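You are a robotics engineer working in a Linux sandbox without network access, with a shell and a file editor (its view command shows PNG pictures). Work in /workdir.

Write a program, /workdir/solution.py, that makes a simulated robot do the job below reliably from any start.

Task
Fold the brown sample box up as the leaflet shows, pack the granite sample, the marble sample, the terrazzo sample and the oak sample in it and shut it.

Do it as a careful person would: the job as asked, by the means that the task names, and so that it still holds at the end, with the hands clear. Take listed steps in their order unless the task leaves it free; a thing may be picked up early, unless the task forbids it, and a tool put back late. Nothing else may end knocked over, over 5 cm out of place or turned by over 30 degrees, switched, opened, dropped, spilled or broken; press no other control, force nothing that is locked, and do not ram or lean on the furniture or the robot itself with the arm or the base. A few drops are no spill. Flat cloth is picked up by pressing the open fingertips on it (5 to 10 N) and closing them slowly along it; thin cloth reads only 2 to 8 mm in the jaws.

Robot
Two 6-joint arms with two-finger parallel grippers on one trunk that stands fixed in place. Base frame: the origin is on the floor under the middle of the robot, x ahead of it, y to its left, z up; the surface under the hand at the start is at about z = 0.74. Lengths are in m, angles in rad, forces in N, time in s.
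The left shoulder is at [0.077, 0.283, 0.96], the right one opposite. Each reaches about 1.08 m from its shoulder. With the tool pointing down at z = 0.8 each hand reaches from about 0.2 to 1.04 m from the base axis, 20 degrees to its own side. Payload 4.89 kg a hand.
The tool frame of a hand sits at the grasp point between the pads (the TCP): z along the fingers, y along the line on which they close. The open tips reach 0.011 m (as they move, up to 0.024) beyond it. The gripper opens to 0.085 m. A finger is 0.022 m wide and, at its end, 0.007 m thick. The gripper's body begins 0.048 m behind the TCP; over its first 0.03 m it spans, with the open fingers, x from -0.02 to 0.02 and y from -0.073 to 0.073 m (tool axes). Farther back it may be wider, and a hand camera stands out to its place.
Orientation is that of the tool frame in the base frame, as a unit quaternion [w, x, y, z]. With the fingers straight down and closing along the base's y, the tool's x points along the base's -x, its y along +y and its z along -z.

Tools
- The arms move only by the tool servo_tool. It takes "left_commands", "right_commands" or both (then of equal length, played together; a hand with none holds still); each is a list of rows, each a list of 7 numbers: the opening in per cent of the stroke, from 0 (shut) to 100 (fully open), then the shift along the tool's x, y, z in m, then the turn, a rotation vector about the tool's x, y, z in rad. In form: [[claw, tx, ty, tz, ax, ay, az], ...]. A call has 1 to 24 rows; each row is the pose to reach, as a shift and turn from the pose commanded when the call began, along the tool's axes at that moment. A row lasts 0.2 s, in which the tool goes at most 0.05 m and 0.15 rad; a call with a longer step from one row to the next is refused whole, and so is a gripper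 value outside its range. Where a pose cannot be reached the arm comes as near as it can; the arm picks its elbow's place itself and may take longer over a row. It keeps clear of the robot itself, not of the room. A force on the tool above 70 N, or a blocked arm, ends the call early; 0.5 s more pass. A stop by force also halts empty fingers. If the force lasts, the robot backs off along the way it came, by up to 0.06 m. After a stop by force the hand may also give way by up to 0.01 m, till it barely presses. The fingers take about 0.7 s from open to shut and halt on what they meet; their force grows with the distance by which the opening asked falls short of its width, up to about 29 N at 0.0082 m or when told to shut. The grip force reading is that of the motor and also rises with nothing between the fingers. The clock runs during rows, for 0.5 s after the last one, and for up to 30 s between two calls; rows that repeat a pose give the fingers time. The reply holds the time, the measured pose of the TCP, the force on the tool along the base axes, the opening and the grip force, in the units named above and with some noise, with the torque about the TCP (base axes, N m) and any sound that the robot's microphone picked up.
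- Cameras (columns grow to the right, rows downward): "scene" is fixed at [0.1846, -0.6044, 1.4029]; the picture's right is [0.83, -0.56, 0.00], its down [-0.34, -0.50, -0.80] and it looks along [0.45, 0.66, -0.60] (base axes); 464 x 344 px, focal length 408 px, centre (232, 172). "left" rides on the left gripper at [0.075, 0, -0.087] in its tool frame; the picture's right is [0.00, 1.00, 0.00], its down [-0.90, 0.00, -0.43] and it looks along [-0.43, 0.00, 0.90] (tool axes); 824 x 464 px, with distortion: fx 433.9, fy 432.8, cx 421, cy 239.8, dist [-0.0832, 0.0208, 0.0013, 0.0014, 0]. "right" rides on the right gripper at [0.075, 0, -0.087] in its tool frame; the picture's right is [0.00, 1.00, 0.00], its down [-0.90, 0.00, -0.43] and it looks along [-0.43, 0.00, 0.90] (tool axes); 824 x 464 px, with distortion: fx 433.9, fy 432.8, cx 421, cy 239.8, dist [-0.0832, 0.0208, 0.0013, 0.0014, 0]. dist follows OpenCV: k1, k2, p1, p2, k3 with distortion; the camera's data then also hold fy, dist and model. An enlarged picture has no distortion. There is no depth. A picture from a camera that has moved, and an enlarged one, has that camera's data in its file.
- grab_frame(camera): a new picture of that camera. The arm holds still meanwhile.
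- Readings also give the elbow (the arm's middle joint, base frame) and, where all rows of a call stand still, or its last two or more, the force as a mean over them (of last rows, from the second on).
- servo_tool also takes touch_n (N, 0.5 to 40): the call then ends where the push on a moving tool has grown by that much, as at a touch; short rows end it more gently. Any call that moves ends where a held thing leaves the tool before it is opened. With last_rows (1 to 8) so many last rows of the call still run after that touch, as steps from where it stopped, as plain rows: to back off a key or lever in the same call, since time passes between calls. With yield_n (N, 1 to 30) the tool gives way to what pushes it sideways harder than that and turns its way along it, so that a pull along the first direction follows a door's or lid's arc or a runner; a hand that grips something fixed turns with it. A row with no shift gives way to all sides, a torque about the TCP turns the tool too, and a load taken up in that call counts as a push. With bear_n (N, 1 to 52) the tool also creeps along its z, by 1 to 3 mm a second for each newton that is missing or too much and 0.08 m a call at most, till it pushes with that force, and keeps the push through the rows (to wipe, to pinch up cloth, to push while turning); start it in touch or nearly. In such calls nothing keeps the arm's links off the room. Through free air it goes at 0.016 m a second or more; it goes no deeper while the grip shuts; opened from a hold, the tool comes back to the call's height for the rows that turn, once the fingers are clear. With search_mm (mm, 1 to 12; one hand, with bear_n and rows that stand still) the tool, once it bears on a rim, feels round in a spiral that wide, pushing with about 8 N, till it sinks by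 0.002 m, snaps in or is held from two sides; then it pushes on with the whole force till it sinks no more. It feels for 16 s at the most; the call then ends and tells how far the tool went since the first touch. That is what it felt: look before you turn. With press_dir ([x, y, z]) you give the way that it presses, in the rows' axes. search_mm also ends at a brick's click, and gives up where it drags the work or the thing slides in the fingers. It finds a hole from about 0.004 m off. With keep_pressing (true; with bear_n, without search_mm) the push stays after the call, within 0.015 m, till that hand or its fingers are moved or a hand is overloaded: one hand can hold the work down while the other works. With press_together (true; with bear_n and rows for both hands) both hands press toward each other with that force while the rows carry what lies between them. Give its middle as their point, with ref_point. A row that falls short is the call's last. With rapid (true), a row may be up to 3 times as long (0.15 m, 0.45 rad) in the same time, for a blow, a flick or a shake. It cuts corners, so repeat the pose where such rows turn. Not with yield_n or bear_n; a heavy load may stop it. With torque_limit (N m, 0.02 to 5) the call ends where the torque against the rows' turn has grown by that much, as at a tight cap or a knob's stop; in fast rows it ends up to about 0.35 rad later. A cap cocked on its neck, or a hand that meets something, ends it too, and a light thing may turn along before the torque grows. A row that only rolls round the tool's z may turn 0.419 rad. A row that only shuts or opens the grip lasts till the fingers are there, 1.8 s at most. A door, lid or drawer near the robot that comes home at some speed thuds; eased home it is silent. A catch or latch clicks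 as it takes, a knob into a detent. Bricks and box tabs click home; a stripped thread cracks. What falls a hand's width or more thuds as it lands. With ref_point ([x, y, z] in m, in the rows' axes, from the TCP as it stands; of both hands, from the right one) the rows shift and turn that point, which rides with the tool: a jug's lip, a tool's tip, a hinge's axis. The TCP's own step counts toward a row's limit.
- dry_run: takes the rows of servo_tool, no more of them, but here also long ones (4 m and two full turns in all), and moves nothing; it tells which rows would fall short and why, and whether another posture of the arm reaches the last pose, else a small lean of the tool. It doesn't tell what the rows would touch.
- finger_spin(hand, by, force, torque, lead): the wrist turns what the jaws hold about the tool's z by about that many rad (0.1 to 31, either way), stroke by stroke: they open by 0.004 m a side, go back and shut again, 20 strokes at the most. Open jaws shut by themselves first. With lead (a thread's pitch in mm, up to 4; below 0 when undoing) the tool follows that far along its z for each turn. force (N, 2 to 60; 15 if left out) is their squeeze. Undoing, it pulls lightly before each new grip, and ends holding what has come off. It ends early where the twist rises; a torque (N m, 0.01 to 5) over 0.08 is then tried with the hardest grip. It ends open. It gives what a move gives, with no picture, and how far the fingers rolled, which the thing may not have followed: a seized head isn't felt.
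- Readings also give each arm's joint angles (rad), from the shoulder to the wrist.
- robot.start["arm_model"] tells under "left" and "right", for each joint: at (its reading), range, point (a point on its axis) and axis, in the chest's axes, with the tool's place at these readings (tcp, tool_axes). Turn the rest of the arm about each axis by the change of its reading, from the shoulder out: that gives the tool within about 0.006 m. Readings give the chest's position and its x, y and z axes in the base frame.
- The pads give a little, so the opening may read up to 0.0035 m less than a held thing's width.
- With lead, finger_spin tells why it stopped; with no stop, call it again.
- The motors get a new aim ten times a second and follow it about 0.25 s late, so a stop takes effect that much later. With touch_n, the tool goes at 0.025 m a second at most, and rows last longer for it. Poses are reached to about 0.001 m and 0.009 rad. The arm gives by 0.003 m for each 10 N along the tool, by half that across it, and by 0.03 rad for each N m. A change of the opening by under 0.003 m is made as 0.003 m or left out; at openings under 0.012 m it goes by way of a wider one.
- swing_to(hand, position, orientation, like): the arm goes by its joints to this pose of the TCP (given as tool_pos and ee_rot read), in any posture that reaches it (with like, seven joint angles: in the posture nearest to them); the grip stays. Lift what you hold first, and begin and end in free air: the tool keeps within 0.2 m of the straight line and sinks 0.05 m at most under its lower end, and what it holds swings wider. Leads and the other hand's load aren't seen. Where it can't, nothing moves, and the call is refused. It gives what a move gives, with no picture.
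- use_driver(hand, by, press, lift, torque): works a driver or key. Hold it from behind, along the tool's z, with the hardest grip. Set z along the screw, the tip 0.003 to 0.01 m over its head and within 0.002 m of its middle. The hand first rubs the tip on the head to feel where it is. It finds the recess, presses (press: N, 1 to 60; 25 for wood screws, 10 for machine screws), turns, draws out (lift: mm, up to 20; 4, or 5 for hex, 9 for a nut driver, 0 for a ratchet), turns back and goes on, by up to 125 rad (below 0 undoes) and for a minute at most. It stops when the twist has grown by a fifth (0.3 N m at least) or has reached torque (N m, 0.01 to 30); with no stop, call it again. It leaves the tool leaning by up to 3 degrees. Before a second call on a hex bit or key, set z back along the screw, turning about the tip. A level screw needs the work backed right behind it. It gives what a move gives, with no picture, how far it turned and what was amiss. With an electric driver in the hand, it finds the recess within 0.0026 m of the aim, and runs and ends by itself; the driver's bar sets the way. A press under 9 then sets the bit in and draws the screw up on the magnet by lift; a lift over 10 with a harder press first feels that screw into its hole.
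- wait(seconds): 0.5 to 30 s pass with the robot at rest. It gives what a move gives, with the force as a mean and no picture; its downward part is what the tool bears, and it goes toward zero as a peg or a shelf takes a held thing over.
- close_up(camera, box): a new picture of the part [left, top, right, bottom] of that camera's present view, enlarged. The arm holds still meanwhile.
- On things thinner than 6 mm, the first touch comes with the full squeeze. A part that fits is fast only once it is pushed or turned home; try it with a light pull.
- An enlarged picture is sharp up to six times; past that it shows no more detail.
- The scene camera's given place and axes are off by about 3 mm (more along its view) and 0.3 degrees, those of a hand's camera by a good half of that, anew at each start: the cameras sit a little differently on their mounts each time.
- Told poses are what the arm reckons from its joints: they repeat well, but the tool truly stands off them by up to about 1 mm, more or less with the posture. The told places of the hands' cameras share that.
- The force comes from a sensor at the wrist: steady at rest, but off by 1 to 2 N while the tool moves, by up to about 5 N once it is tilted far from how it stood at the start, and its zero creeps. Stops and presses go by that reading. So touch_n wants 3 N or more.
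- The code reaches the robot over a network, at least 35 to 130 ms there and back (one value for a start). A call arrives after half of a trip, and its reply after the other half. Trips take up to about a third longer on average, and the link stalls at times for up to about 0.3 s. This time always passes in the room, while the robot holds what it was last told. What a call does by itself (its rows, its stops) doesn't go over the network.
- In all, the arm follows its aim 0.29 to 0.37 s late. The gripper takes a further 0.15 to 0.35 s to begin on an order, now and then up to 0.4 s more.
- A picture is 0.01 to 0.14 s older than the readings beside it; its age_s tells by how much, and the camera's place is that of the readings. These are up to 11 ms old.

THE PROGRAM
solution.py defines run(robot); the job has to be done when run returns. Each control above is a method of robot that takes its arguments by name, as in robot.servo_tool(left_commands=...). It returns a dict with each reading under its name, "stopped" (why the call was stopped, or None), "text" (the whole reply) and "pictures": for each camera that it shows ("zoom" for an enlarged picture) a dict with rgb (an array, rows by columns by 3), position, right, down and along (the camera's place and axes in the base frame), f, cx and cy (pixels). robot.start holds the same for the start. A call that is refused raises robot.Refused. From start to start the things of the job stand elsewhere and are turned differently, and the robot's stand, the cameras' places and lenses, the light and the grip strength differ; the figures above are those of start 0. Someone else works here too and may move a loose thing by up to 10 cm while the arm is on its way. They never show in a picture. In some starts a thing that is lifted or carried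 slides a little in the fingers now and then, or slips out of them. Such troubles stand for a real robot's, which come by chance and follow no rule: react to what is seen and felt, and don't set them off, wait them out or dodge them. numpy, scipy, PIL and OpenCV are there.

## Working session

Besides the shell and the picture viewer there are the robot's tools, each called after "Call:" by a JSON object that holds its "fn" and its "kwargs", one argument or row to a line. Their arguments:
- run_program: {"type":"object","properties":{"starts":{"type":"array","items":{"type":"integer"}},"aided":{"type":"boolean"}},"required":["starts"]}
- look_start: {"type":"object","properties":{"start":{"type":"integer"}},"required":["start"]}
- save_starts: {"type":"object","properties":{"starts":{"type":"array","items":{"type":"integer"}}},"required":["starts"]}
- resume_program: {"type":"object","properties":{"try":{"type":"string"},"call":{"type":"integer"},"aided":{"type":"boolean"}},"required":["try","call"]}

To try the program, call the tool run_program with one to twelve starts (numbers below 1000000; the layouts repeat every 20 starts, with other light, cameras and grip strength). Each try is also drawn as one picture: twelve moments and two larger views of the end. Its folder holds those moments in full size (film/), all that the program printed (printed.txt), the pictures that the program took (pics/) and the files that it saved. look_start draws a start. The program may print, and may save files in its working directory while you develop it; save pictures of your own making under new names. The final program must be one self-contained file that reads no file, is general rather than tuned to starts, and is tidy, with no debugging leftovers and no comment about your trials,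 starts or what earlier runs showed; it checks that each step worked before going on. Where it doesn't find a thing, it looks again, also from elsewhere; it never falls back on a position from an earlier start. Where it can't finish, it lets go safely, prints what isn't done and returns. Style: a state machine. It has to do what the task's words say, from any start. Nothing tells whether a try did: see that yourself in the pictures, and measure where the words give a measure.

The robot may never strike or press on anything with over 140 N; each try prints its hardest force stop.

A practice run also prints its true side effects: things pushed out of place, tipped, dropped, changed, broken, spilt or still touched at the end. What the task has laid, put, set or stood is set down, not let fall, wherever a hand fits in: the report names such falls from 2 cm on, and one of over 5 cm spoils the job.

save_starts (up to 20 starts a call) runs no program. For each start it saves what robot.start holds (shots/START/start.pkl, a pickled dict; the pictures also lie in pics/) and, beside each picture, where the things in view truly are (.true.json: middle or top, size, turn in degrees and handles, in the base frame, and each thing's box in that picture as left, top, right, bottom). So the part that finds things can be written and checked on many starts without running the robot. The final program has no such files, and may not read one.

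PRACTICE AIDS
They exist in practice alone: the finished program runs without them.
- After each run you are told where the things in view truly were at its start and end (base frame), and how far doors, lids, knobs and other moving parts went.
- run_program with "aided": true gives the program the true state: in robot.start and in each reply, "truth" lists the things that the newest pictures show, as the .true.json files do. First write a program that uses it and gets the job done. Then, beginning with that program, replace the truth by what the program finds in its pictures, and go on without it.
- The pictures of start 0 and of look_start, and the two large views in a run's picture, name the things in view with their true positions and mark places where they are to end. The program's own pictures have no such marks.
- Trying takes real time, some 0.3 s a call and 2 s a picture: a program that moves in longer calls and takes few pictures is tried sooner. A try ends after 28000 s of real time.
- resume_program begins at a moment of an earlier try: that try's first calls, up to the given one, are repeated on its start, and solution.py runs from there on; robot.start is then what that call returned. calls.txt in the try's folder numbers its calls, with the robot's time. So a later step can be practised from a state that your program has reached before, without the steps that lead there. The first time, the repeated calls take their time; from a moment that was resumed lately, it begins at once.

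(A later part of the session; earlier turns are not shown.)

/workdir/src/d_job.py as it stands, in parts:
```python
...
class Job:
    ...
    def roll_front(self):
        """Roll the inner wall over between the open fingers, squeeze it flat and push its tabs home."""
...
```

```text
truly, parts that move: brown sample box lid turns from 90 (shut) to 0 (open) degrees: -0 at the start, -0.9 to 51.7 on the way, 51.3 at the end; brown sample box lid flap turns from 90 (shut) to 0 (open) degrees: 0 at the start, 0 to 104.7 on the way, 60.4 at the end; brown sample box left front ear turns from 90 (shut) to 0 (open) degrees: -0 at the start, -0.7 to 151.3 on the way, 89.6 at the end; brown sample box left lid wing turns from 90 (shut) to 0 (open) degrees: 0 at the start, -0.1 to 107.6 on the way, 87.2 at the end; brown sample box right lid wing turns from 90 (shut) to 0 (open) degrees: 0 at the start, 0 to 107.2 on the way, 87.2 at the end; brown sample box inner wall turns from 90 (shut) to 0 (open) degrees: -0 at the start, -0 to 122 on the way, 86.5 at the end; brown sample box back wall turns from 90 (shut) to 0 (open) degrees: -0 at the start, -1.5 to 90.5 on the way, 90.5 at the end; brown sample box wall top turns from 90 (shut) to 0 (open) degrees: -0 at the start, -0 to 94.5 on the way, 92.7 at the end
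snags 0 end t 840.1 Lfe=90 Lbe=90 F=89 T=93 I=86 B=90 Lid=51 Fl=60 Rw=87 Lw=87

start 107: the program ran to its end; ended at 896 s after 394 calls; force stops 0; side effects: none; picture: runs/036_start107/film.png
truly, at the start (base frame, m): brown sample box middle [0.631, -0.108, 0.741], turned 27.0 degrees; granite sample middle [0.787, 0.292, 0.75], turned 24.0 degrees; brown sample box inside top [0.63, -0.107, 0.743], turned 27.0 degrees; marble sample middle [0.829, -0.052, 0.75], turned 49.0 degrees; terrazzo sample middle [0.832, -0.278, 0.75], turned -136.0 degrees; oak sample middle [0.699, -0.516, 0.75], turned 137.0 degrees; brown sample box left front ear middle [0.578, -0.261, 0.741], turned to -0.0 degrees (shut 90.0, open 0.0); brown sample box inner wall middle [0.706, -0.257, 0.741], turned to -0.0 degrees (shut 90.0, open 0.0); brown sample box wall top middle [0.694, -0.232, 0.741], turned to -0.0 degrees (shut 90.0, open 0.0); brown sample box front wall middle [0.681, -0.208, 0.741], turned to -0.0 degrees (shut 90.0, open 0.0); brown sample box left side middle [0.527, -0.161, 0.741], turned to 0.0 degrees (shut 90.0, open 0.0); brown sample box lid middle [0.532, 0.085, 0.741], turned to -0.0 degrees (shut 90.0, open 0.0); brown sample box right lid wing middle [0.625, 0.136, 0.741], turned to 0.0 degrees (shut 90.0, open 0.0); brown sample box lid flap middle [0.486, 0.176, 0.741], turned to 0.0 degrees (shut 90.0, open 0.0); brown sample box right front ear middle [0.785, -0.156, 0.741], turned to -0.0 degrees (shut 90.0, open 0.0); brown sample box back wall middle [0.58, -0.009, 0.741], turned to -0.0 degrees (shut 90.0, open 0.0)
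truly, at the end (base frame, m): brown sample box middle [0.644, -0.107, 0.741], turned 26.0 degrees; brown sample box wall top middle [0.68, -0.182, 0.79], turned to 92.8 degrees (shut 90.0, open 0.0); brown sample box left back ear middle [0.549, -0.06, 0.766], turned to 89.4 degrees (shut 90.0, open 0.0); brown sample box left front ear middle [0.624, -0.209, 0.766], turned to 89.6 degrees (shut 90.0, open 0.0); brown sample box lid flap middle [0.677, -0.175, 0.772], turned to 87.4 degrees (shut 90.0, open 0.0); brown sample box lid middle [0.64, -0.101, 0.791], turned to 92.2 degrees (shut 90.0, open 0.0); brown sample box back wall middle [0.605, -0.028, 0.766], turned to 87.4 degrees (shut 90.0, open 0.0); brown sample box front wall middle [0.682, -0.185, 0.766], turned to 89.4 degrees (shut 90.0, open 0.0); brown sample box inner wall middle [0.679, -0.179, 0.766], turned to 86.3 degrees (shut 90.0, open 0.0); brown sample box left lid wing middle [0.563, -0.142, 0.772], turned to 87.8 degrees (shut 90.0, open 0.0); brown sample box left side middle [0.561, -0.147, 0.766], turned to 89.5 degrees (shut 90.0, open 0.0); brown sample box right lid wing middle [0.721, -0.065, 0.772], turned to 87.8 degrees (shut 90.0, open 0.0); brown sample box right side middle [0.726, -0.067, 0.766], turned to 89.5 degrees (shut 90.0, open 0.0); leaflet middle [0.995, -0.121, 0.873], turned -89.0 degrees
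truly, parts that move: brown sample box left front ear turns from 90 (shut) to 0 (open) degrees: -0 at the start, -0 to 150.2 on the way, 89.6 at the end; brown sample box inner wall turns from 90 (shut) to 0 (open) degrees: -0 at the start, -0 to 122.8 on the way, 86.3 at the end; brown sample box wall top turns from 90 (shut) to 0 (open) degrees: -0 at the start, -0 to 95 on the way, 92.8 at the end; brown sample box front wall turns from 90 (shut) to 0 (open) degrees: -0 at the start, -0.1 to 90.8 on the way, 89.4 at the end; brown sample box left side turns from 90 (shut) to 0 (open) degrees: 0 at the start, 0 to 134 on the way, 89.5 at the end; brown sample box lid turns from 90 (shut) to 0 (open) degrees: -0 at the start, -0.9 to 92.2 on the way, 92.2 at the end; brown sample box right lid wing turns from 90 (shut) to 0 (open) degrees: 0 at the start, -0.5 to 107.1 on the way, 87.8 at the end; brown sample box lid flap turns from 90 (shut) to 0 (open) degrees: 0 at the start, 0 to 106.5 on the way, 87.4 at the end
snags 1 end t 895.7 Rfe=90 Lfe=90 Rbe=89 Lbe=89 F=89 T=93 I=86 B=87 Lid=92 Fl=87 Lw=88

start 109: the program ran to its end; ended at 629 s after 276 calls; force stops 0; side effects: none; picture: runs/036_start109/film.png
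truly, at the start (base frame, m): brown sample box middle [0.498, 0.097, 0.741], turned 18.0 degrees; granite sample middle [0.636, 0.362, 0.75], turned 1.0 degrees; brown sample box inside top [0.498, 0.099, 0.743], turned 18.0 degrees; marble sample middle [0.472, 0.485, 0.75], turned 44.0 degrees; terrazzo sample middle [0.669, -0.198, 0.75], turned -113.0 degrees; oak sample middle [0.665, -0.082, 0.75], turned 140.0 degrees; brown sample box right lid wing middle [0.53, 0.34, 0.741], turned to 0.0 degrees (shut 90.0, open 0.0); brown sample box lid middle [0.43, 0.304, 0.741], turned to 0.0 degrees (shut 90.0, open 0.0); brown sample box lid flap middle [0.399, 0.4, 0.741], turned to 0.0 degrees (shut 90.0, open 0.0); brown sample box inner wall middle [0.55, -0.061, 0.741], turned to -0.0 degrees (shut 90.0, open 0.0); brown sample box right back ear middle [0.574, 0.239, 0.741], turned to 0.0 degrees (shut 90.0, open 0.0); brown sample box wall top middle [0.542, -0.035, 0.741], turned to -0.0 degrees (shut 90.0, open 0.0); brown sample box back wall middle [0.463, 0.203, 0.741], turned to -0.0 degrees (shut 90.0, open 0.0); brown sample box left lid wing middle [0.329, 0.274, 0.741], turned to 0.0 degrees (shut 90.0, open 0.0); brown sample box front wall middle [0.533, -0.008, 0.741], turned to -0.0 degrees (shut 90.0, open 0.0); brown sample box right front ear middle [0.644, 0.027, 0.741], turned to -0.0 degrees (shut 90.0, open 0.0)
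truly, at the end (base frame, m): brown sample box middle [0.508, 0.097, 0.741], turned 18.0 degrees; granite sample middle [0.636, 0.362, 0.75], turned 1.0 degrees; brown sample box inside top [0.507, 0.099, 0.743], turned 18.0 degrees; marble sample middle [0.472, 0.485, 0.75], turned 44.0 degrees; terrazzo sample middle [0.669, -0.198, 0.75], turned -113.0 degrees; oak sample middle [0.665, -0.082, 0.75], turned 140.0 degrees; brown sample box wall top middle [0.534, 0.018, 0.79], turned to 93.2 degrees (shut 90.0, open 0.0); brown sample box front wall middle [0.535, 0.015, 0.766], turned to 89.4 degrees (shut 90.0, open 0.0); brown sample box inner wall middle [0.533, 0.021, 0.766], turned to 86.0 degrees (shut 90.0, open 0.0); brown sample box right side middle [0.595, 0.126, 0.766], turned to 89.7 degrees (shut 90.0, open 0.0); brown sample box left lid wing middle [0.357, 0.216, 0.851], turned to 0.0 degrees (shut 90.0, open 0.0); brown sample box lid flap middle [0.444, 0.289, 0.939], turned to 1.3 degrees (shut 90.0, open 0.0); brown sample box left front ear middle [0.475, -0.002, 0.766], turned to 89.6 degrees (shut 90.0, open 0.0); brown sample box lid middle [0.458, 0.248, 0.848], turned to 22.2 degrees (shut 90.0, open 0.0); brown sample box right back ear middle [0.542, 0.196, 0.766], turned to 89.8 degrees (shut 90.0, open 0.0); brown sample box left side middle [0.421, 0.068, 0.766], turned to 89.8 degrees (shut 90.0, open 0.0)
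truly, parts that move: brown sample box right lid wing turns from 90 (shut) to 0 (open) degrees: 0 at the start, -0.3 to 107.4 on the way, 62 at the end; brown sample box lid turns from 90 (shut) to 0 (open) degrees: 0 at the start, -0.8 to 46.5 on the way, 22.2 at the end; brown sample box lid flap turns from 90 (shut) to 0 (open) degrees: 0 at the start, 0 to 2.3 on the way, 1.3 at the end; brown sample box inner wall turns from 90 (shut) to 0 (open) degrees: -0 at the start, -0 to 121.6 on the way, 86 at the end; brown sample box right back ear turns from 90 (shut) to 0 (open) degrees: 0 at the start, -0.3 to 152.7 on the way, 89.8 at the end; brown sample box wall top turns from 90 (shut) to 0 (open) degrees: -0 at the start, -0 to 94.7 on the way, 93.2 at the end; brown sample box back wall turns from 90 (shut) to 0 (open) degrees: -0 at the start, -1.6 to 44 on the way, 41.9 at the end; brown sample box left lid wing turns from 90 (shut) to 0 (open) degrees: 0 at the start, 0 to 0 on the way, 0 at the end
snags 3 end t 629.4 Rs=90 Rfe=90 Lfe=90 Rbe=90 F=89 T=93 I=86 Lid=22

start 111: the program ran to its end; ended at 900 s after 388 calls; force stops 0; side effects: none; picture: runs/036_start111/film.png
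truly, at the start (base frame, m): brown sample box middle [0.602, -0.043, 0.741], turned 25.0 degrees; granite sample middle [0.832, 0.127, 0.75], turned 149.0 degrees; brown sample box inside top [0.601, -0.041, 0.743], turned 25.0 degrees; marble sample middle [0.685, 0.328, 0.75], turned -36.0 degrees; terrazzo sample middle [0.54, -0.33, 0.75], turned 140.0 degrees; oak sample middle [0.727, -0.367, 0.75], turned -82.0 degrees; brown sample box lid middle [0.51, 0.154, 0.741], turned to -0.0 degrees (shut 90.0, open 0.0); brown sample box right lid wing middle [0.605, 0.202, 0.741], turned to 0.0 degrees (shut 90.0, open 0.0); brown sample box back wall middle [0.555, 0.058, 0.741], turned to -0.0 degrees (shut 90.0, open 0.0); brown sample box lid flap middle [0.467, 0.246, 0.741], turned to 0.0 degrees (shut 90.0, open 0.0); brown sample box right back ear middle [0.66, 0.107, 0.741], turned to 0.0 degrees (shut 90.0, open 0.0); brown sample box left lid wing middle [0.413, 0.112, 0.741], turned to 0.0 degrees (shut 90.0, open 0.0); brown sample box left front ear middle [0.545, -0.194, 0.741], turned to -0.0 degrees (shut 90.0, open 0.0); brown sample box left back ear middle [0.45, 0.008, 0.741], turned to 0.0 degrees (shut 90.0, open 0.0); brown sample box inner wall middle [0.673, -0.194, 0.741], turned to -0.0 degrees (shut 90.0, open 0.0); brown sample box wall top middle [0.661, -0.169, 0.741], turned to -0.0 degrees (shut 90.0, open 0.0)
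truly, at the end (base frame, m): brown sample box middle [0.609, -0.044, 0.741], turned 26.0 degrees; brown sample box lid flap middle [0.65, -0.129, 0.791], turned to 17.6 degrees (shut 90.0, open 0.0); brown sample box wall top middle [0.645, -0.119, 0.79], turned to 92.9 degrees (shut 90.0, open 0.0); brown sample box left back ear middle [0.515, 0.003, 0.766], turned to 89.5 degrees (shut 90.0, open 0.0); brown sample box left front ear middle [0.589, -0.146, 0.766], turned to 89.6 degrees (shut 90.0, open 0.0); brown sample box lid middle [0.606, -0.039, 0.793], turned to 89.2 degrees (shut 90.0, open 0.0); brown sample box back wall middle [0.571, 0.034, 0.766], turned to 88.8 degrees (shut 90.0, open 0.0); brown sample box front wall middle [0.647, -0.122, 0.766], turned to 89.4 degrees (shut 90.0, open 0.0); brown sample box inner wall middle [0.644, -0.116, 0.766], turned to 86.3 degrees (shut 90.0, open 0.0); brown sample box left lid wing middle [0.529, -0.08, 0.775], turned to 87.8 degrees (shut 90.0, open 0.0); brown sample box left side middle [0.526, -0.084, 0.766], turned to 89.7 degrees (shut 90.0, open 0.0); brown sample box right lid wing middle [0.687, -0.004, 0.775], turned to 87.7 degrees (shut 90.0, open 0.0); brown sample box right side middle [0.692, -0.004, 0.766], turned to 89.5 degrees (shut 90.0, open 0.0)
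truly, parts that move: brown sample box lid turns from 90 (shut) to 0 (open) degrees: -0 at the start, -0.9 to 89.7 on the way, 89.2 at the end; brown sample box right lid wing turns from 90 (shut) to 0 (open) degrees: 0 at the start, -1 to 107.7 on the way, 87.7 at the end; brown sample box back wall turns from 90 (shut) to 0 (open) degrees: -0 at the start, -1.6 to 90.5 on the way, 88.8 at the end; brown sample box lid flap turns from 90 (shut) to 0 (open) degrees: 0 at the start, -0.6 to 106.4 on the way, 17.6 at the end; brown sample box right back ear turns from 90 (shut) to 0 (open) degrees: 0 at the start, -0.3 to 150.2 on the way, 89.5 at the end; brown sample box left lid wing turns from 90 (shut) to 0 (open) degrees: 0 at the start, -1.8 to 107.7 on the way, 87.8 at the end; brown sample box left front ear turns from 90 (shut) to 0 (open) degrees: -0 at the start, -0.3 to 151.6 on the way, 89.6 at the end; brown sample box left back ear turns from 90 (shut) to 0 (open) degrees: 0 at the start, -0.3 to 150.9 on the way, 89.5 at the end
snags 0 end t 900.1 Rfe=90 Lfe=90 Lbe=90 F=89 T=93 I=86 B=89 Lid=89 Fl=18 Lw=88

start 113: the program ran to its end; ended at 921 s after 403 calls; force stops 1, the hardest at 70 N; side effects: none; picture: runs/036_start113/film.png
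truly, at the start (base frame, m): brown sample box middle [0.445, -0.104, 0.741], turned -15.0 degrees; granite sample middle [0.381, 0.316, 0.75], turned -129.0 degrees; brown sample box inside top [0.446, -0.103, 0.743], turned -15.0 degrees; marble sample middle [0.67, 0.317, 0.75], turned 123.0 degrees; terrazzo sample middle [0.695, -0.446, 0.75], turned -169.0 degrees; oak sample middle [0.63, -0.218, 0.75], turned 149.0 degrees; brown sample box right front ear middle [0.528, -0.243, 0.741], turned to -0.0 degrees (shut 90.0, open 0.0); brown sample box right side middle [0.557, -0.135, 0.741], turned to 0.0 degrees (shut 90.0, open 0.0); brown sample box wall top middle [0.409, -0.239, 0.741], turned to -0.0 degrees (shut 90.0, open 0.0); brown sample box front wall middle [0.416, -0.212, 0.741], turned to -0.0 degrees (shut 90.0, open 0.0); brown sample box inner wall middle [0.401, -0.265, 0.741], turned to -0.0 degrees (shut 90.0, open 0.0); brown sample box lid flap middle [0.529, 0.203, 0.741], turned to 0.0 degrees (shut 90.0, open 0.0); leaflet middle [0.827, -0.121, 0.873], turned -87.0 degrees; brown sample box right back ear middle [0.586, -0.028, 0.741], turned to 0.0 degrees (shut 90.0, open 0.0); brown sample box right lid wing middle [0.606, 0.08, 0.741], turned to 0.0 degrees (shut 90.0, open 0.0); brown sample box left front ear middle [0.304, -0.182, 0.741], turned to -0.0 degrees (shut 90.0, open 0.0)
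truly, at the end (base frame, m): brown sample box middle [0.453, -0.106, 0.741], turned -15.0 degrees; brown sample box inside top [0.453, -0.105, 0.743], turned -15.0 degrees; brown sample box wall top middle [0.431, -0.187, 0.79], turned to 93.1 degrees (shut 90.0, open 0.0); brown sample box left front ear middle [0.371, -0.171, 0.766], turned to 89.6 degrees (shut 90.0, open 0.0); brown sample box left back ear middle [0.412, -0.009, 0.766], turned to 89.4 degrees (shut 90.0, open 0.0); brown sample box lid flap middle [0.433, -0.179, 0.771], turned to 87.1 degrees (shut 90.0, open 0.0); brown sample box lid middle [0.454, -0.099, 0.791], turned to 92.5 degrees (shut 90.0, open 0.0); brown sample box back wall middle [0.475, -0.022, 0.766], turned to 87.4 degrees (shut 90.0, open 0.0); brown sample box front wall middle [0.43, -0.19, 0.766], turned to 89.4 degrees (shut 90.0, open 0.0); brown sample box inner wall middle [0.432, -0.183, 0.766], turned to 86.0 degrees (shut 90.0, open 0.0); brown sample box left lid wing middle [0.369, -0.08, 0.772], turned to 87.8 degrees (shut 90.0, open 0.0); brown sample box left side middle [0.364, -0.082, 0.766], turned to 89.5 degrees (shut 90.0, open 0.0); brown sample box right lid wing middle [0.538, -0.125, 0.772], turned to 87.8 degrees (shut 90.0, open 0.0); brown sample box right side middle [0.541, -0.13, 0.766], turned to 89.8 degrees (shut 90.0, open 0.0)
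truly, parts that move: brown sample box right front ear turns from 90 (shut) to 0 (open) degrees: -0 at the start, -0 to 153 on the way, 89.6 at the end; brown sample box right side turns from 90 (shut) to 0 (open) degrees: 0 at the start, 0 to 134 on the way, 89.8 at the end; brown sample box wall top turns from 90 (shut) to 0 (open) degrees: -0 at the start, -0 to 95 on the way, 93.1 at the end; brown sample box front wall turns from 90 (shut) to 0 (open) degrees: -0 at the start, -0.3 to 90.7 on the way, 89.4 at the end; brown sample box inner wall turns from 90 (shut) to 0 (open) degrees: -0 at the start, -0 to 122.5 on the way, 86 at the end; brown sample box lid flap turns from 90 (shut) to 0 (open) degrees: 0 at the start, 0 to 106.2 on the way, 87.1 at the end; brown sample box right back ear turns from 90 (shut) to 0 (open) degrees: 0 at the start, -0.3 to 150.6 on the way, 89.4 at the end; brown sample box right lid wing turns from 90 (shut) to 0 (open) degrees: 0 at the start, 0 to 107.3 on the way, 87.8 at the end
snags 1 end t 921.0 Rfe=90 Lfe=90 Rbe=89 Lbe=89 F=89 T=93 I=86 B=87 Lid=92 Fl=87 Lw=88

start 114: the program ran to its end; ended at 907 s after 394 calls; force stops 0; side effects: none; picture: runs/036_start114/film.png
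truly, at the start (base frame, m): brown sample box middle [0.559, -0.06, 0.741], turned -166.0 degrees; granite sample middle [0.629, 0.382, 0.75], turned 55.0 degrees; brown sample box inside top [0.559, -0.062, 0.743], turned -166.0 degrees; marble sample middle [0.842, 0.247, 0.75], turned -103.0 degrees; terrazzo sample middle [0.652, -0.485, 0.75], turned 113.0 degrees; oak sample middle [0.799, -0.125, 0.75], turned -113.0 degrees; brown sample box left front ear middle [0.645, 0.077, 0.741], turned to -0.0 degrees (shut 90.0, open 0.0); brown sample box inner wall middle [0.519, 0.102, 0.741], turned to 0.0 degrees (shut 90.0, open 0.0); brown sample box wall top middle [0.526, 0.075, 0.741], turned to -0.0 degrees (shut 90.0, open 0.0); brown sample box front wall middle [0.532, 0.048, 0.741], turned to -0.0 degrees (shut 90.0, open 0.0); brown sample box lid middle [0.61, -0.271, 0.741], turned to 0.0 degrees (shut 90.0, open 0.0); brown sample box left side middle [0.671, -0.033, 0.741], turned to 0.0 degrees (shut 90.0, open 0.0); brown sample box left lid wing middle [0.713, -0.249, 0.741], turned to 0.0 degrees (shut 90.0, open 0.0); brown sample box lid flap middle [0.633, -0.37, 0.741], turned to 0.0 degrees (shut 90.0, open 0.0); brown sample box back wall middle [0.585, -0.168, 0.741], turned to -0.0 degrees (shut 90.0, open 0.0); brown sample box right lid wing middle [0.507, -0.299, 0.741], turned to 0.0 degrees (shut 90.0, open 0.0)
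truly, at the end (base frame, m): brown sample box middle [0.558, -0.064, 0.741], turned -166.0 degrees; brown sample box lid flap middle [0.535, 0.028, 0.791], turned to 19.5 degrees (shut 90.0, open 0.0); brown sample box wall top middle [0.537, 0.017, 0.79], turned to 92.9 degrees (shut 90.0, open 0.0); brown sample box right front ear middle [0.477, 0.002, 0.766], turned to 89.6 degrees (shut 90.0, open 0.0); brown sample box right back ear middle [0.516, -0.16, 0.766], turned to 89.8 degrees (shut 90.0, open 0.0); brown sample box lid middle [0.559, -0.069, 0.794], turned to 88.6 degrees (shut 90.0, open 0.0); brown sample box back wall middle [0.579, -0.148, 0.766], turned to 89.2 degrees (shut 90.0, open 0.0); brown sample box front wall middle [0.537, 0.02, 0.766], turned to 89.4 degrees (shut 90.0, open 0.0); brown sample box inner wall middle [0.538, 0.014, 0.766], turned to 86.3 degrees (shut 90.0, open 0.0); brown sample box right lid wing middle [0.473, -0.087, 0.775], turned to 87.8 degrees (shut 90.0, open 0.0); brown sample box right side middle [0.469, -0.086, 0.766], turned to 89.7 degrees (shut 90.0, open 0.0); brown sample box left lid wing middle [0.643, -0.044, 0.775], turned to 87.7 degrees (shut 90.0, open 0.0); brown sample box left side middle [0.647, -0.041, 0.766], turned to 89.5 degrees (shut 90.0, open 0.0)
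truly, parts that move: brown sample box left front ear turns from 90 (shut) to 0 (open) degrees: -0 at the start, -1.2 to 151.6 on the way, 89.6 at the end; brown sample box inner wall turns from 90 (shut) to 0 (open) degrees: 0 at the start, 0 to 122.3 on the way, 86.3 at the end; brown sample box wall top turns from 90 (shut) to 0 (open) degrees: -0 at the start, -0 to 94.7 on the way, 92.9 at the end; brown sample box front wall turns from 90 (shut) to 0 (open) degrees: -0 at the start, -0.3 to 90.8 on the way, 89.4 at the end; brown sample box lid turns from 90 (shut) to 0 (open) degrees: 0 at the start, -0.8 to 89.2 on the way, 88.6 at the end; brown sample box left side turns from 90 (shut) to 0 (open) degrees: 0 at the start, 0 to 134.8 on the way, 89.5 at the end; brown sample box left lid wing turns from 90 (shut) to 0 (open) degrees: 0 at the start, -1.9 to 107.4 on the way, 87.7 at the end; brown sample box lid flap turns from 90 (shut) to 0 (open) degrees: 0 at the start, 0 to 108 on the way, 19.5 at the end
snags 0 end t 906.8 Rfe=90 Lfe=90 Rbe=90 Lbe=90 F=89 T=93 I=86 B=89 Lid=89 Fl=20 Rw=88

start 116: the program ran to its end; ended at 928 s after 388 calls; force stops 0; side effects: none; picture: runs/036_start116/film.png
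truly, at the start (base frame, m): brown sample box middle [0.535, -0.033, 0.741], turned 4.0 degrees; granite sample middle [0.609, 0.339, 0.75], turned -3.0 degrees; brown sample box inside top [0.535, -0.032, 0.743], turned 4.0 degrees; marble sample middle [0.678, 0.249, 0.75], turned 40.0 degrees; terrazzo sample middle [0.557, -0.44, 0.75], turned -10.0 degrees; oak sample middle [0.608, -0.314, 0.75], turned 70.0 degrees; brown sample box inner wall middle [0.547, -0.199, 0.741], turned to 0.0 degrees (shut 90.0, open 0.0); brown sample box wall top middle [0.545, -0.172, 0.741], turned to -0.0 degrees (shut 90.0, open 0.0); brown sample box front wall middle [0.543, -0.144, 0.741], turned to -0.0 degrees (shut 90.0, open 0.0); brown sample box left front ear middle [0.428, -0.154, 0.741], turned to -0.0 degrees (shut 90.0, open 0.0); brown sample box right lid wing middle [0.624, 0.194, 0.741], turned to 0.0 degrees (shut 90.0, open 0.0); brown sample box right front ear middle [0.659, -0.137, 0.741], turned to -0.0 degrees (shut 90.0, open 0.0); brown sample box lid middle [0.519, 0.183, 0.741], turned to 0.0 degrees (shut 90.0, open 0.0); brown sample box lid flap middle [0.512, 0.285, 0.741], turned to 0.0 degrees (shut 90.0, open 0.0); brown sample box right back ear middle [0.642, 0.086, 0.741], turned to 0.0 degrees (shut 90.0, open 0.0); brown sample box back wall middle [0.527, 0.078, 0.741], turned to -0.0 degrees (shut 90.0, open 0.0)
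truly, at the end (base frame, m): brown sample box middle [0.543, -0.036, 0.741], turned 6.0 degrees; brown sample box lid flap middle [0.552, -0.125, 0.791], turned to 47.1 degrees (shut 90.0, open 0.0); brown sample box wall top middle [0.552, -0.119, 0.79], turned to 93.0 degrees (shut 90.0, open 0.0); brown sample box lid middle [0.542, -0.03, 0.797], turned to 85.8 degrees (shut 90.0, open 0.0); brown sample box left back ear middle [0.47, 0.04, 0.766], turned to 89.5 degrees (shut 90.0, open 0.0); brown sample box left front ear middle [0.49, -0.125, 0.766], turned to 89.6 degrees (shut 90.0, open 0.0); brown sample box front wall middle [0.552, -0.122, 0.766], turned to 89.4 degrees (shut 90.0, open 0.0); brown sample box back wall middle [0.533, 0.051, 0.766], turned to 89.3 degrees (shut 90.0, open 0.0); brown sample box inner wall middle [0.551, -0.115, 0.766], turned to 86.1 degrees (shut 90.0, open 0.0); brown sample box left lid wing middle [0.455, -0.044, 0.779], turned to 87.7 degrees (shut 90.0, open 0.0); brown sample box left side middle [0.452, -0.046, 0.766], turned to 89.5 degrees (shut 90.0, open 0.0); brown sample box right lid wing middle [0.63, -0.025, 0.779], turned to 87.7 degrees (shut 90.0, open 0.0); brown sample box right side middle [0.634, -0.026, 0.766], turned to 89.5 degrees (shut 90.0, open 0.0); leaflet middle [0.872, -0.045, 0.873], turned -98.0 degrees
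truly, parts that move: brown sample box inner wall turns from 90 (shut) to 0 (open) degrees: 0 at the start, 0 to 122.8 on the way, 86.1 at the end; brown sample box wall top turns from 90 (shut) to 0 (open) degrees: -0 at the start, -0 to 95 on the way, 93 at the end; brown sample box front wall turns from 90 (shut) to 0 (open) degrees: -0 at the start, -0.1 to 90.8 on the way, 89.4 at the end; brown sample box left front ear turns from 90 (shut) to 0 (open) degrees: -0 at the start, -0 to 151.9 on the way, 89.6 at the end; brown sample box right lid wing turns from 90 (shut) to 0 (open) degrees: 0 at the start, -0.2 to 107.2 on the way, 87.7 at the end; brown sample box right front ear turns from 90 (shut) to 0 (open) degrees: -0 at the start, -0.8 to 152 on the way, 89.6 at the end; brown sample box lid turns from 90 (shut) to 0 (open) degrees: 0 at the start, -0.9 to 87.8 on the way, 85.8 at the end; brown sample box lid flap turns from 90 (shut) to 0 (open) degrees: 0 at the start, 0 to 106.5 on the way, 47.1 at the end
snags 0 end t 927.1 Rfe=90 Lfe=90 Lbe=90 F=89 T=93 I=86 B=89 Lid=86 Fl=47 Lw=88

start 117: the program ran to its end; ended at 880 s after 382 calls; force stops 0; side effects: none; picture: runs/036_start117/film.png
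truly, at the start (base frame, m): brown sample box middle [0.63, 0.003, 0.741], turned -163.0 degrees; granite sample middle [0.765, 0.195, 0.75], turned 144.0 degrees; brown sample box inside top [0.631, 0.001, 0.743], turned -163.0 degrees; marble sample middle [0.612, 0.372, 0.75], turned -81.0 degrees; terrazzo sample middle [0.89, -0.469, 0.75], turned -19.0 degrees; oak sample middle [0.614, -0.458, 0.75], turned 104.0 degrees; brown sample box inner wall middle [0.583, 0.162, 0.741], turned to 0.0 degrees (shut 90.0, open 0.0); brown sample box wall top middle [0.591, 0.136, 0.741], turned to -0.0 degrees (shut 90.0, open 0.0); brown sample box front wall middle [0.599, 0.109, 0.741], turned to -0.0 degrees (shut 90.0, open 0.0); brown sample box right front ear middle [0.487, 0.078, 0.741], turned to -0.0 degrees (shut 90.0, open 0.0); brown sample box right lid wing middle [0.592, -0.239, 0.741], turned to 0.0 degrees (shut 90.0, open 0.0); brown sample box left front ear middle [0.71, 0.144, 0.741], turned to -0.0 degrees (shut 90.0, open 0.0); brown sample box right back ear middle [0.551, -0.136, 0.741], turned to 0.0 degrees (shut 90.0, open 0.0); brown sample box right side middle [0.519, -0.03, 0.741], turned to 0.0 degrees (shut 90.0, open 0.0); brown sample box lid middle [0.692, -0.206, 0.741], turned to 0.0 degrees (shut 90.0, open 0.0); brown sample box lid flap middle [0.721, -0.303, 0.741], turned to 0.0 degrees (shut 90.0, open 0.0)
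truly, at the end (base frame, m): brown sample box middle [0.636, 0.007, 0.741], turned -164.0 degrees; brown sample box wall top middle [0.612, 0.087, 0.79], turned to 92.3 degrees (shut 90.0, open 0.0); brown sample box right back ear middle [0.598, -0.091, 0.766], turned to 89.4 degrees (shut 90.0, open 0.0); brown sample box right front ear middle [0.553, 0.069, 0.766], turned to 89.6 degrees (shut 90.0, open 0.0); brown sample box lid flap middle [0.615, 0.079, 0.77], turned to 87.0 degrees (shut 90.0, open 0.0); brown sample box back wall middle [0.661, -0.077, 0.766], turned to 87.4 degrees (shut 90.0, open 0.0); brown sample box lid middle [0.638, 0.0, 0.79], turned to 92.6 degrees (shut 90.0, open 0.0); brown sample box front wall middle [0.611, 0.09, 0.766], turned to 89.4 degrees (shut 90.0, open 0.0); brown sample box inner wall middle [0.613, 0.083, 0.766], turned to 86.9 degrees (shut 90.0, open 0.0); brown sample box right lid wing middle [0.553, -0.022, 0.771], turned to 87.8 degrees (shut 90.0, open 0.0); brown sample box right side middle [0.548, -0.019, 0.766], turned to 89.7 degrees (shut 90.0, open 0.0); brown sample box left lid wing middle [0.721, 0.028, 0.771], turned to 87.8 degrees (shut 90.0, open 0.0); brown sample box left side middle [0.724, 0.033, 0.766], turned to 89.4 degrees (shut 90.0, open 0.0); leaflet middle [1.002, -0.145, 0.873], turned -77.0 degrees
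truly, parts that move: brown sample box inner wall turns from 90 (shut) to 0 (open) degrees: 0 at the start, 0 to 122.7 on the way, 86.9 at the end; brown sample box wall top turns from 90 (shut) to 0 (open) degrees: -0 at the start, -0 to 94.1 on the way, 92.3 at the end; brown sample box front wall turns from 90 (shut) to 0 (open) degrees: -0 at the start, -0.3 to 91 on the way, 89.4 at the end; brown sample box right front ear turns from 90 (shut) to 0 (open) degrees: -0 at the start, -0 to 152.6 on the way, 89.6 at the end; brown sample box right lid wing turns from 90 (shut) to 0 (open) degrees: 0 at the start, 0 to 107.7 on the way, 87.8 at the end; brown sample box left front ear turns from 90 (shut) to 0 (open) degrees: -0 at the start, -0 to 151.3 on the way, 89.6 at the end; brown sample box right back ear turns from 90 (shut) to 0 (open) degrees: 0 at the start, -0.3 to 151.5 on the way, 89.4 at the end; brown sample box right side turns from 90 (shut) to 0 (open) degrees: 0 at the start, 0 to 133.8 on the way, 89.7 at the end
snags 0 end t 880.0 Rfe=90 Lfe=90 Rbe=89 Lbe=89 F=89 T=92 I=87 B=87 Lid=93 Fl=87 Rw=88

start 118: the program ran to its end; ended at 878 s after 373 calls; force stops 0; side effects: none; picture: runs/036_start118/film.png
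truly, at the start (base frame, m): brown sample box middle [0.617, 0.007, 0.741], turned 12.0 degrees; granite sample middle [0.823, 0.177, 0.75], turned 167.0 degrees; brown sample box inside top [0.616, 0.009, 0.743], turned 12.0 degrees; marble sample middle [0.735, 0.444, 0.75], turned -49.0 degrees; terrazzo sample middle [0.871, -0.227, 0.75], turned -165.0 degrees; oak sample middle [0.644, -0.389, 0.75], turned -165.0 degrees; brown sample box lid flap middle [0.553, 0.32, 0.741], turned to 0.0 degrees (shut 90.0, open 0.0); brown sample box right lid wing middle [0.676, 0.245, 0.741], turned to 0.0 degrees (shut 90.0, open 0.0); brown sample box lid middle [0.573, 0.22, 0.741], turned to 0.0 degrees (shut 90.0, open 0.0); brown sample box left front ear middle [0.525, -0.126, 0.741], turned to -0.0 degrees (shut 90.0, open 0.0); brown sample box left lid wing middle [0.469, 0.202, 0.741], turned to 0.0 degrees (shut 90.0, open 0.0); brown sample box right back ear middle [0.708, 0.139, 0.741], turned to 0.0 degrees (shut 90.0, open 0.0); brown sample box back wall middle [0.594, 0.116, 0.741], turned to -0.0 degrees (shut 90.0, open 0.0); brown sample box inner wall middle [0.65, -0.156, 0.741], turned to -0.0 degrees (shut 90.0, open 0.0); brown sample box wall top middle [0.644, -0.129, 0.741], turned to -0.0 degrees (shut 90.0, open 0.0); brown sample box front wall middle [0.639, -0.102, 0.741], turned to -0.0 degrees (shut 90.0, open 0.0)
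truly, at the end (base frame, m): brown sample box middle [0.627, 0.005, 0.741], turned 11.0 degrees; brown sample box wall top middle [0.643, -0.077, 0.79], turned to 93.1 degrees (shut 90.0, open 0.0); brown sample box left front ear middle [0.582, -0.089, 0.766], turned to 89.6 degrees (shut 90.0, open 0.0); brown sample box left back ear middle [0.548, 0.075, 0.766], turned to 89.4 degrees (shut 90.0, open 0.0); brown sample box lid flap middle [0.641, -0.069, 0.771], turned to 87.1 degrees (shut 90.0, open 0.0); brown sample box lid middle [0.626, 0.012, 0.791], turned to 92.4 degrees (shut 90.0, open 0.0); brown sample box back wall middle [0.611, 0.091, 0.766], turned to 87.4 degrees (shut 90.0, open 0.0); brown sample box front wall middle [0.644, -0.08, 0.766], turned to 89.4 degrees (shut 90.0, open 0.0); brown sample box inner wall middle [0.642, -0.073, 0.766], turned to 86.0 degrees (shut 90.0, open 0.0); brown sample box left lid wing middle [0.54, -0.008, 0.772], turned to 87.8 degrees (shut 90.0, open 0.0); brown sample box left side middle [0.537, -0.012, 0.766], turned to 89.5 degrees (shut 90.0, open 0.0); brown sample box right side middle [0.717, 0.022, 0.766], turned to 89.5 degrees (shut 90.0, open 0.0)
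truly, parts that move: brown sample box lid flap turns from 90 (shut) to 0 (open) degrees: 0 at the start, 0 to 106.6 on the way, 87.1 at the end; brown sample box right lid wing turns from 90 (shut) to 0 (open) degrees: 0 at the start, 0 to 107.2 on the way, 87.8 at the end; brown sample box lid turns from 90 (shut) to 0 (open) degrees: 0 at the start, -0.8 to 92.4 on the way, 92.4 at the end; brown sample box left front ear turns from 90 (shut) to 0 (open) degrees: -0 at the start, -0.1 to 150.8 on the way, 89.6 at the end; brown sample box left lid wing turns from 90 (shut) to 0 (open) degrees: 0 at the start, -0.6 to 107.5 on the way, 87.8 at the end; brown sample box right back ear turns from 90 (shut) to 0 (open) degrees: 0 at the start, -0.2 to 151.4 on the way, 89.4 at the end; brown sample box back wall turns from 90 (shut) to 0 (open) degrees: -0 at the start, -1.5 to 90.5 on the way, 87.4 at the end; brown sample box inner wall turns from 90 (shut) to 0 (open) degrees: -0 at the start, -0 to 123.9 on the way, 86 at the end
snags 0 end t 878.0 Lfe=90 Rbe=89 Lbe=89 F=89 T=93 I=86 B=87 Lid=92 Fl=87 Lw=88

start 119: the program ran to its end; ended at 868 s after 378 calls; force stops 0; side effects: none; picture: runs/036_start119/film.png
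truly, at the start (base frame, m): brown sample box middle [0.548, -0.139, 0.741], turned -24.0 degrees; granite sample middle [0.794, 0.299, 0.75], turned -153.0 degrees; brown sample box inside top [0.548, -0.138, 0.743], turned -24.0 degrees; marble sample middle [0.619, 0.326, 0.75], turned -8.0 degrees; terrazzo sample middle [0.611, -0.545, 0.75], turned 61.0 degrees; oak sample middle [0.75, -0.39, 0.75], turned 137.0 degrees; brown sample box left lid wing middle [0.542, 0.105, 0.741], turned to 0.0 degrees (shut 90.0, open 0.0); brown sample box lid flap middle [0.679, 0.151, 0.741], turned to 0.0 degrees (shut 90.0, open 0.0); brown sample box lid middle [0.638, 0.058, 0.741], turned to 0.0 degrees (shut 90.0, open 0.0); brown sample box right front ear middle [0.607, -0.29, 0.741], turned to -0.0 degrees (shut 90.0, open 0.0); brown sample box inner wall middle [0.479, -0.291, 0.741], turned to -0.0 degrees (shut 90.0, open 0.0); brown sample box wall top middle [0.49, -0.266, 0.741], turned to -0.0 degrees (shut 90.0, open 0.0); brown sample box left back ear middle [0.488, 0.009, 0.741], turned to 0.0 degrees (shut 90.0, open 0.0); brown sample box front wall middle [0.502, -0.241, 0.741], turned to -0.0 degrees (shut 90.0, open 0.0); brown sample box back wall middle [0.594, -0.038, 0.741], turned to -0.0 degrees (shut 90.0, open 0.0); brown sample box right lid wing middle [0.735, 0.018, 0.741], turned to 0.0 degrees (shut 90.0, open 0.0)
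truly, at the end (base frame, m): brown sample box middle [0.56, -0.151, 0.741], turned -24.0 degrees; brown sample box wall top middle [0.526, -0.227, 0.79], turned to 92.6 degrees (shut 90.0, open 0.0); brown sample box left front ear middle [0.469, -0.202, 0.766], turned to 89.6 degrees (shut 90.0, open 0.0); brown sample box left back ear middle [0.536, -0.049, 0.766], turned to 89.4 degrees (shut 90.0, open 0.0); brown sample box lid flap middle [0.529, -0.22, 0.769], turned to 86.7 degrees (shut 90.0, open 0.0); brown sample box back wall middle [0.596, -0.071, 0.766], turned to 87.4 degrees (shut 90.0, open 0.0); brown sample box front wall middle [0.525, -0.23, 0.766], turned to 89.4 degrees (shut 90.0, open 0.0); brown sample box lid middle [0.563, -0.144, 0.79], turned to 92.9 degrees (shut 90.0, open 0.0); brown sample box inner wall middle [0.528, -0.224, 0.766], turned to 86.6 degrees (shut 90.0, open 0.0); brown sample box left lid wing middle [0.482, -0.111, 0.771], turned to 87.8 degrees (shut 90.0, open 0.0); brown sample box left side middle [0.477, -0.113, 0.766], turned to 89.6 degrees (shut 90.0, open 0.0); brown sample box right lid wing middle [0.642, -0.183, 0.771], turned to 87.8 degrees (shut 90.0, open 0.0); brown sample box right side middle [0.644, -0.189, 0.766], turned to 89.5 degrees (shut 90.0, open 0.0); leaflet middle [0.874, 0.007, 0.873], turned -99.0 degrees
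truly, parts that move: brown sample box left lid wing turns from 90 (shut) to 0 (open) degrees: 0 at the start, -0.3 to 107.8 on the way, 87.8 at the end; brown sample box lid flap turns from 90 (shut) to 0 (open) degrees: 0 at the start, 0 to 105.4 on the way, 86.7 at the end; brown sample box lid turns from 90 (shut) to 0 (open) degrees: 0 at the start, -1.4 to 92.9 on the way, 92.9 at the end; brown sample box right front ear turns from 90 (shut) to 0 (open) degrees: -0 at the start, -0 to 153.7 on the way, 89.6 at the end; brown sample box inner wall turns from 90 (shut) to 0 (open) degrees: -0 at the start, -0 to 122.3 on the way, 86.6 at the end; brown sample box wall top turns from 90 (shut) to 0 (open) degrees: -0 at the start, -0 to 94.5 on the way, 92.6 at the end; brown sample box left back ear turns from 90 (shut) to 0 (open) degrees: 0 at the start, -0.3 to 149.4 on the way, 89.4 at the end; brown sample box front wall turns from 90 (shut) to 0 (open) degrees: -0 at the start, -0.3 to 90.9 on the way, 89.4 at the end
snags 0 end t 867.9 Rfe=90 Lfe=90 Lbe=89 F=89 T=93 I=87 B=87 Lid=93 Fl=87 Lw=88
```

```bash
cd /workdir; cat > dev/sum.sh <<'EOF'
#!/bin/bash
# sum.sh RUN [starts]
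r=$1; shift
for d in $(if [ $# -gt 0 ]; then for n in $@; do echo runs/${r}_start$n; done; else ls -d runs/${r}_start*; fi); do echo "== $d"; grep -h "^[a-zQ]\|!\|BAD\|LOST\|RELOC" $d/log.txt | grep -v "click, click\|roll_front.*held thing" | cut -c1-300; done
EOF
chmod +x dev/sum.sh; dev/sum.sh 036
```

```text
== runs/036_start101
== runs/036_start103
  see044 look q[97 96] box(559 62 -13.8) e[-0.4  0.8 -0.1] ba=88(+1) li=85(-1) fl=98(+7) BAD
== runs/036_start105
  see006 look q[84] box(658 69 25.4) e[-0.6  3.   0.3] BAD 
  see025 look q[94] box(668 64 26.2) e[ 0.4 -3.1 -0.1] BAD ba=40(-3) li=27
  see026 look q[92 87] box(666 68 26.4) e[0.6 0.9 0.1] ba=42(-1) li=26(+2) wiF=68(+6) BAD wiN=63(+1)
QUIT
== runs/036_start107
pack: the sample is not where it was
== runs/036_start109
236 t543 approach<fold_wings A(-92 -40 29)F(1 0 -1)g2.7 B(-116 172 136)F(1 0 0)g60.4 Ls=90 Rfe=90 Lfe=90 Lbe=89 F=89 T=93 I=86 Lid=23 |-1 -0 !["left hand out of reach, approached as far as the arm can: row 6 (row 6: the arm would meet the robot's body; short by 0.005 m and 0.0 rad)"]
fold_wings: a limit of the arm's reach was met
253 t581 approach<fold_wings A(-92 -40 28)F(0 0 -0)g2.7 B(-116 172 135)F(1 0 -0)g60.4 Ls=90 Rfe=90 Lfe=90 Lbe=89 F=89 T=93 I=86 Lid=22 |-0 -1 !["left hand out of reach, approached as far as the arm can: row 6 (row 6: the arm would meet the robot's body; short by 0.004 m and 0.0 rad)"]
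fold_wings: a limit of the arm's reach was met
270 t620 approach<fold_wings A(91 -41 28)F(-1 0 0)g2.7 B(-116 174 137)F(1 -0 -0)g60.4 Rs=90 Rfe=90 Lfe=90 Rbe=90 F=89 T=93 I=86 Lid=22 |0 -1 !["left hand out of reach, approached as far as the arm can: row 6 (row 6: the arm would meet the robot's body; short by 0.008 m and 0.0 rad)"]
fold_wings: a limit of the arm's reach was met
QUIT
== runs/036_start111
  see044 look q[73 77] box(610 -45 25.7) e[ 0.3 -1.3 -0. ] ba=88(-1) li=79(+1) fl=96(+34) BAD
== runs/036_start113
58 t118 pry<raise_sides A(-151 -30 -0)F(-1 0 2) B(-1 15 8)F(-0 0 5) Rs=78 |0 -2 !['stopped in row 4 (right hand): the force on the tool passed its limit at 70 N (the readings are from after the stop); the commanded pose is now the measured one']
raise_sides: stopped in row 4 (right hand): the force on the tool passed its limit at 70 N (the readings are from after the stop); the commanded pose is now the measured one
== runs/036_start114
  see001 survey q[93 94 43 93] box(555 -60 13.5) e[-3.4 -1.3 -0.1] BAD 
  see030 look q[95 90] box(559 -64 14.5) e[0.3 1.4 0.1] ba=38(-1) li=25(+2) fl=42(-20) BAD
  see046 look q[77 74] box(558 -64 14.4) e[-0.4 -0.3  0.2] ba=88(-0) li=77(+1) fl=95(+31) BAD
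== runs/036_start116
  see001 survey q[77 72 54 82] box(532 -34 4.0) e[-2.6 -0.6 -0.2] BAD 
QUIT
== runs/036_start117
  see027 look q[92] box(635 7 16.5) e[-0.2 -1.8  0.1] ba=38(-6) BAD li=30
== runs/036_start118
== runs/036_start119
  see001 survey q[95 94 94 89] box(548 -142 -24.5) e[ 1.  -2.6 -0.1] BAD 
```

```bash
cd /workdir && for n in 111 114 116 118; do echo == $n; tail -n 32 runs/036_start$n/log.txt | grep -A40 "tuck_wings" | grep "tuck_flap\|press\|see" | sed 's/ [RL][sfb]e*=[0-9]*//g; s/ [FTI]=[0-9]*//g; s/ [RL]w=[0-9]*//g' | cut -c1-200; done; echo; tail -n 22 runs/036_start105/log.txt | sed 's/ [RL][sfb]e*=[0-9]*//g; s/ [FTI]=[0-9]*//g' | cut -c1-200
```

```text
== 111
== 114
  see044 look q[96 95] box(557 -64 14.3) e[-0.7  0.2 -0.1] ba=91(+0) li=53(-0)
  see045 look q[96 95] box(558 -64 14.3) e[-0.5  0.3 -0.1] ba=91(+0) li=53(-0) fl=64(+0)
371 t857 travel<tuck_flap A(-1 -164 173)F(1 1 -0) B(-1 90 117)F(0 -1 1) B=90 Lid=53 Fl=64 |0 -0
372 t859 approach<tuck_flap A(-1 -164 173)F(1 0 0) B(-1 67 84)F(0 -1 1) B=90 Lid=53 Fl=64 |0 -0
373 t862 tuck_flap A(-1 -163 173)F(1 1 0) B(1 56 65)F(-1 2 5) B=90 Lid=68 Fl=64 |0 -0
374 t864 tuck_flap A(-1 -163 173)F(1 1 0) B(-0 118 78)F(-0 -0 0) B=90 Lid=68 Fl=64 |0 -0
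375 t866 approach<tuck_flap A(-1 -163 173)F(1 0 0) B(0 114 35)F(0 0 0) B=90 Lid=68 Fl=64 |0 -0
376 t868 tuck_flap A(-1 -163 173)F(1 1 -0) B(0 99 35)F(-0 0 0) B=90 Lid=68 Fl=64 |0 -0
377 t869 tuck_flap A(-1 -113 117)F(1 0 -1) B(0 99 36)F(0 -0 0) B=90 Lid=68 Fl=64 |0 -0
378 t870 approach<tuck_flap A(-1 -98 100)F(0 -0 -1) B(0 99 35)F(-0 -0 -0) B=90 Lid=68 Fl=64 |0 -0
379 t874 tuck_flap A(0 -81 58)F(-0 -2 4) B(0 99 36)F(0 2 0) B=88 Lid=77 Fl=102 |0 -0
380 t877 tuck_flap A(-0 -121 115)F(0 0 -1) B(0 99 36)F(0 1 0) B=88 Lid=77 Fl=64 |0 -0
381 t879 tuck_flap A(-0 -120 115)F(1 0 -1) B(-0 119 95)F(0 -0 0) B=88 Lid=77 Fl=64 |0 -0
  see046 look q[77 74] box(558 -64 14.4) e[-0.4 -0.3  0.2] ba=88(-0) li=77(+1) fl=95(+31) BAD
  see047 look q[74 71] box(558 -64 14.4) e[-0.3 -0.3  0.2] li=77(+1)
388 t892 travel<press_lid A(-0 -46 116)F(0 0 -0) Lid=77 Fl=64 |0 0
389 t896 press_lid A(1 -45 61)F(-2 -0 10) Lid=89 Fl=7 |0 0
390 t902 press_lid A(1 -45 60)F(-1 -1 8) Lid=89 |0 0
391 t903 press_lid A(0 -46 77)F(0 0 -1) Lid=89 Fl=18 |0 0
  see048 look q[79 68] box(558 -64 14.3) e[-0.1 -0.1  0.1] li=89(-0)
== 116
== 118
  see041 look q[97 97] box(628 5 10.8) e[ 0.4 -0.8  0.1] ba=90(+0) li=53(+0)
  see042 look q[96 96] box(627 5 10.7) e[ 0.1 -0.8 -0. ] ba=90(-0) li=53(+0) fl=62(+0)
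350 t826 travel<tuck_flap A(2 -163 175)F(-0 1 0) B(-0 92 116)F(-1 -0 1) B=90 Lid=53 Fl=62 |-0 1
351 t828 approach<tuck_flap A(2 -163 175)F(-0 0 -0) B(-0 69 84)F(-2 0 1) B=90 Lid=53 Fl=62 |-0 1
352 t831 tuck_flap A(2 -163 175)F(-0 0 -0) B(1 56 65)F(-0 -0 4) B=90 Lid=68 Fl=62 |-0 1
353 t833 tuck_flap A(2 -163 175)F(-0 1 0) B(-0 118 77)F(0 -1 -0) B=90 Lid=68 Fl=62 |-0 1
354 t835 approach<tuck_flap A(2 -163 175)F(-0 1 -0) B(1 114 35)F(-0 0 1) B=90 Lid=68 Fl=62 |-0 1
355 t837 tuck_flap A(2 -163 175)F(-0 1 0) B(-0 99 36)F(1 2 -1) B=90 Lid=68 Fl=62 |-0 1
356 t838 tuck_flap A(1 -114 118)F(-0 1 0) B(-0 99 35)F(1 1 -1) B=90 Lid=68 Fl=62 |-0 -0
357 t840 approach<tuck_flap A(1 -99 100)F(0 1 0) B(-0 99 35)F(0 1 -1) B=90 Lid=68 Fl=62 |-0 -0
358 t844 tuck_flap A(1 -82 56)F(-0 -3 1) B(-0 99 35)F(0 3 -1) B=90 Lid=78 Fl=104 |-0 -0
359 t846 tuck_flap A(0 -121 115)F(0 -0 -1) B(-0 99 35)F(1 2 -1) B=90 Lid=78 Fl=95 |-0 -0
360 t849 tuck_flap A(1 -121 115)F(-0 -0 -1) B(-1 119 96)F(0 -1 -1) B=90 Lid=78 Fl=95 |-0 -0
  see043 look q[97 96] box(628 4 10.8) e[ 0.7 -1.1  0. ] ba=89(-1) li=78(+0) fl=97(+2)
  see044 look q[97 97] box(628 4 10.8) e[ 0.7 -1.  -0. ] li=79(+0)
367 t863 travel<press_lid A(1 -46 116)F(-1 -1 -0) Lid=78 Fl=95 |-1 1
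368 t867 press_lid A(-0 -46 58)F(0 -0 1) Lid=92 Fl=87 |-1 1
369 t873 press_lid A(-0 -46 57)F(0 0 1) Lid=92 Fl=87 |-1 1
370 t874 press_lid A(-1 -46 77)F(1 -0 -0) Lid=92 Fl=87 |-1 1
  see045 look q[96 96] box(628 4 10.8) e[ 0.8 -0.9 -0. ] li=90(-2)

336 t788 tuck_wings A(-94 -21 117)F(-2 0 0) B(95 -20 117)F(2 1 1) Lid=39 Fl=61 Rw=96 Lw=97 |-1 -2
337 t790 tuck_wings A(-94 -38 88)F(-2 0 2) B(95 -38 88)F(2 0 0) Lid=51 Fl=61 Rw=94 Lw=96 |-1 -2
338 t792 tuck_wings A(-118 -38 148)F(-0 -0 -0) B(119 -37 147)F(-0 -0 -0) Rw=62 |-1 -2
339 t795 travel<look B=38 Lid=21 Fl=60 Rw=62 Lw=62 |-1 -2
  see041 look q[78 68] box(666 68 26.2) e[ 0.4  1.9 -0.1] ba=38(+0) li=24(+2)
342 t801 travel<tuck_wings B=38 Lid=21 Fl=60 Rw=62 Lw=62 |-0 -2
343 t803 tuck_wings A(-129 155 144)F(1 -0 1) B(129 156 145)F(-1 -0 0) B=38 Lid=21 Fl=60 Rw=62 Lw=62 |-0 -2
344 t805 tuck_wings A(-95 156 144)F(-4 0 0) B(94 155 145)F(4 1 0) B=35 Lid=21 Fl=60 Rw=96 Lw=98 |-0 -2
345 t811 tuck_wings A(-95 -9 127)F(-3 1 -1) B(95 -11 128)F(2 0 1) Lid=37 Fl=60 Rw=94 Lw=94 |-0 -2
346 t813 tuck_wings A(-93 -37 88)F(-0 0 -0) B(94 -38 88)F(0 0 -0) Lw=62 |-0 -2
347 t816 tuck_wings A(-119 -38 147)F(0 0 -1) B(119 -38 148)F(1 1 -0) Rw=62 Lw=62 |-0 -2
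348 t818 travel<look B=40 Lid=22 Fl=60 Rw=62 Lw=62 |-0 -2
  see042 look q[80 68] box(666 68 26.3) e[ 0.5  2.1 -0.1] ba=41(+1) li=24(+1)
351 t823 travel<tuck_wings B=40 Lid=22 Fl=60 Rw=62 Lw=62 |-0 -2
352 t825 tuck_wings A(-129 148 148)F(-1 1 -1) B(129 148 149)F(1 0 -0) B=40 Lid=22 Fl=60 Rw=62 Lw=62 |-0 -2
353 t827 tuck_wings A(-95 148 149)F(-3 0 0) B(94 147 149)F(3 -0 -0) B=38 Lid=23 Fl=60 Rw=97 Lw=98 |-0 -2
354 t833 tuck_wings A(-94 -20 116)F(-2 -1 0) B(95 -21 117)F(1 1 0) Lid=40 Fl=60 Rw=95 Lw=97 |-0 -2
355 t835 tuck_wings A(-94 -37 86)F(-2 -1 1) B(95 -38 88)F(2 1 0) Lid=52 Fl=60 Rw=96 Lw=96 |-0 -2
356 t837 tuck_wings A(-119 -38 146)F(0 -1 0) B(120 -38 147)F(0 0 -0) Lid=51 Fl=60 Rw=87 Lw=87 |-0 -2
357 t840 travel<look B=90 Lid=51 Fl=60 Rw=87 Lw=87 |-0 -2
  see043 look q[86 83] box(667 66 26.4) e[ 0.5 -0.2  0.1] ba=89(-2) li=53(+2)
QUIT
```

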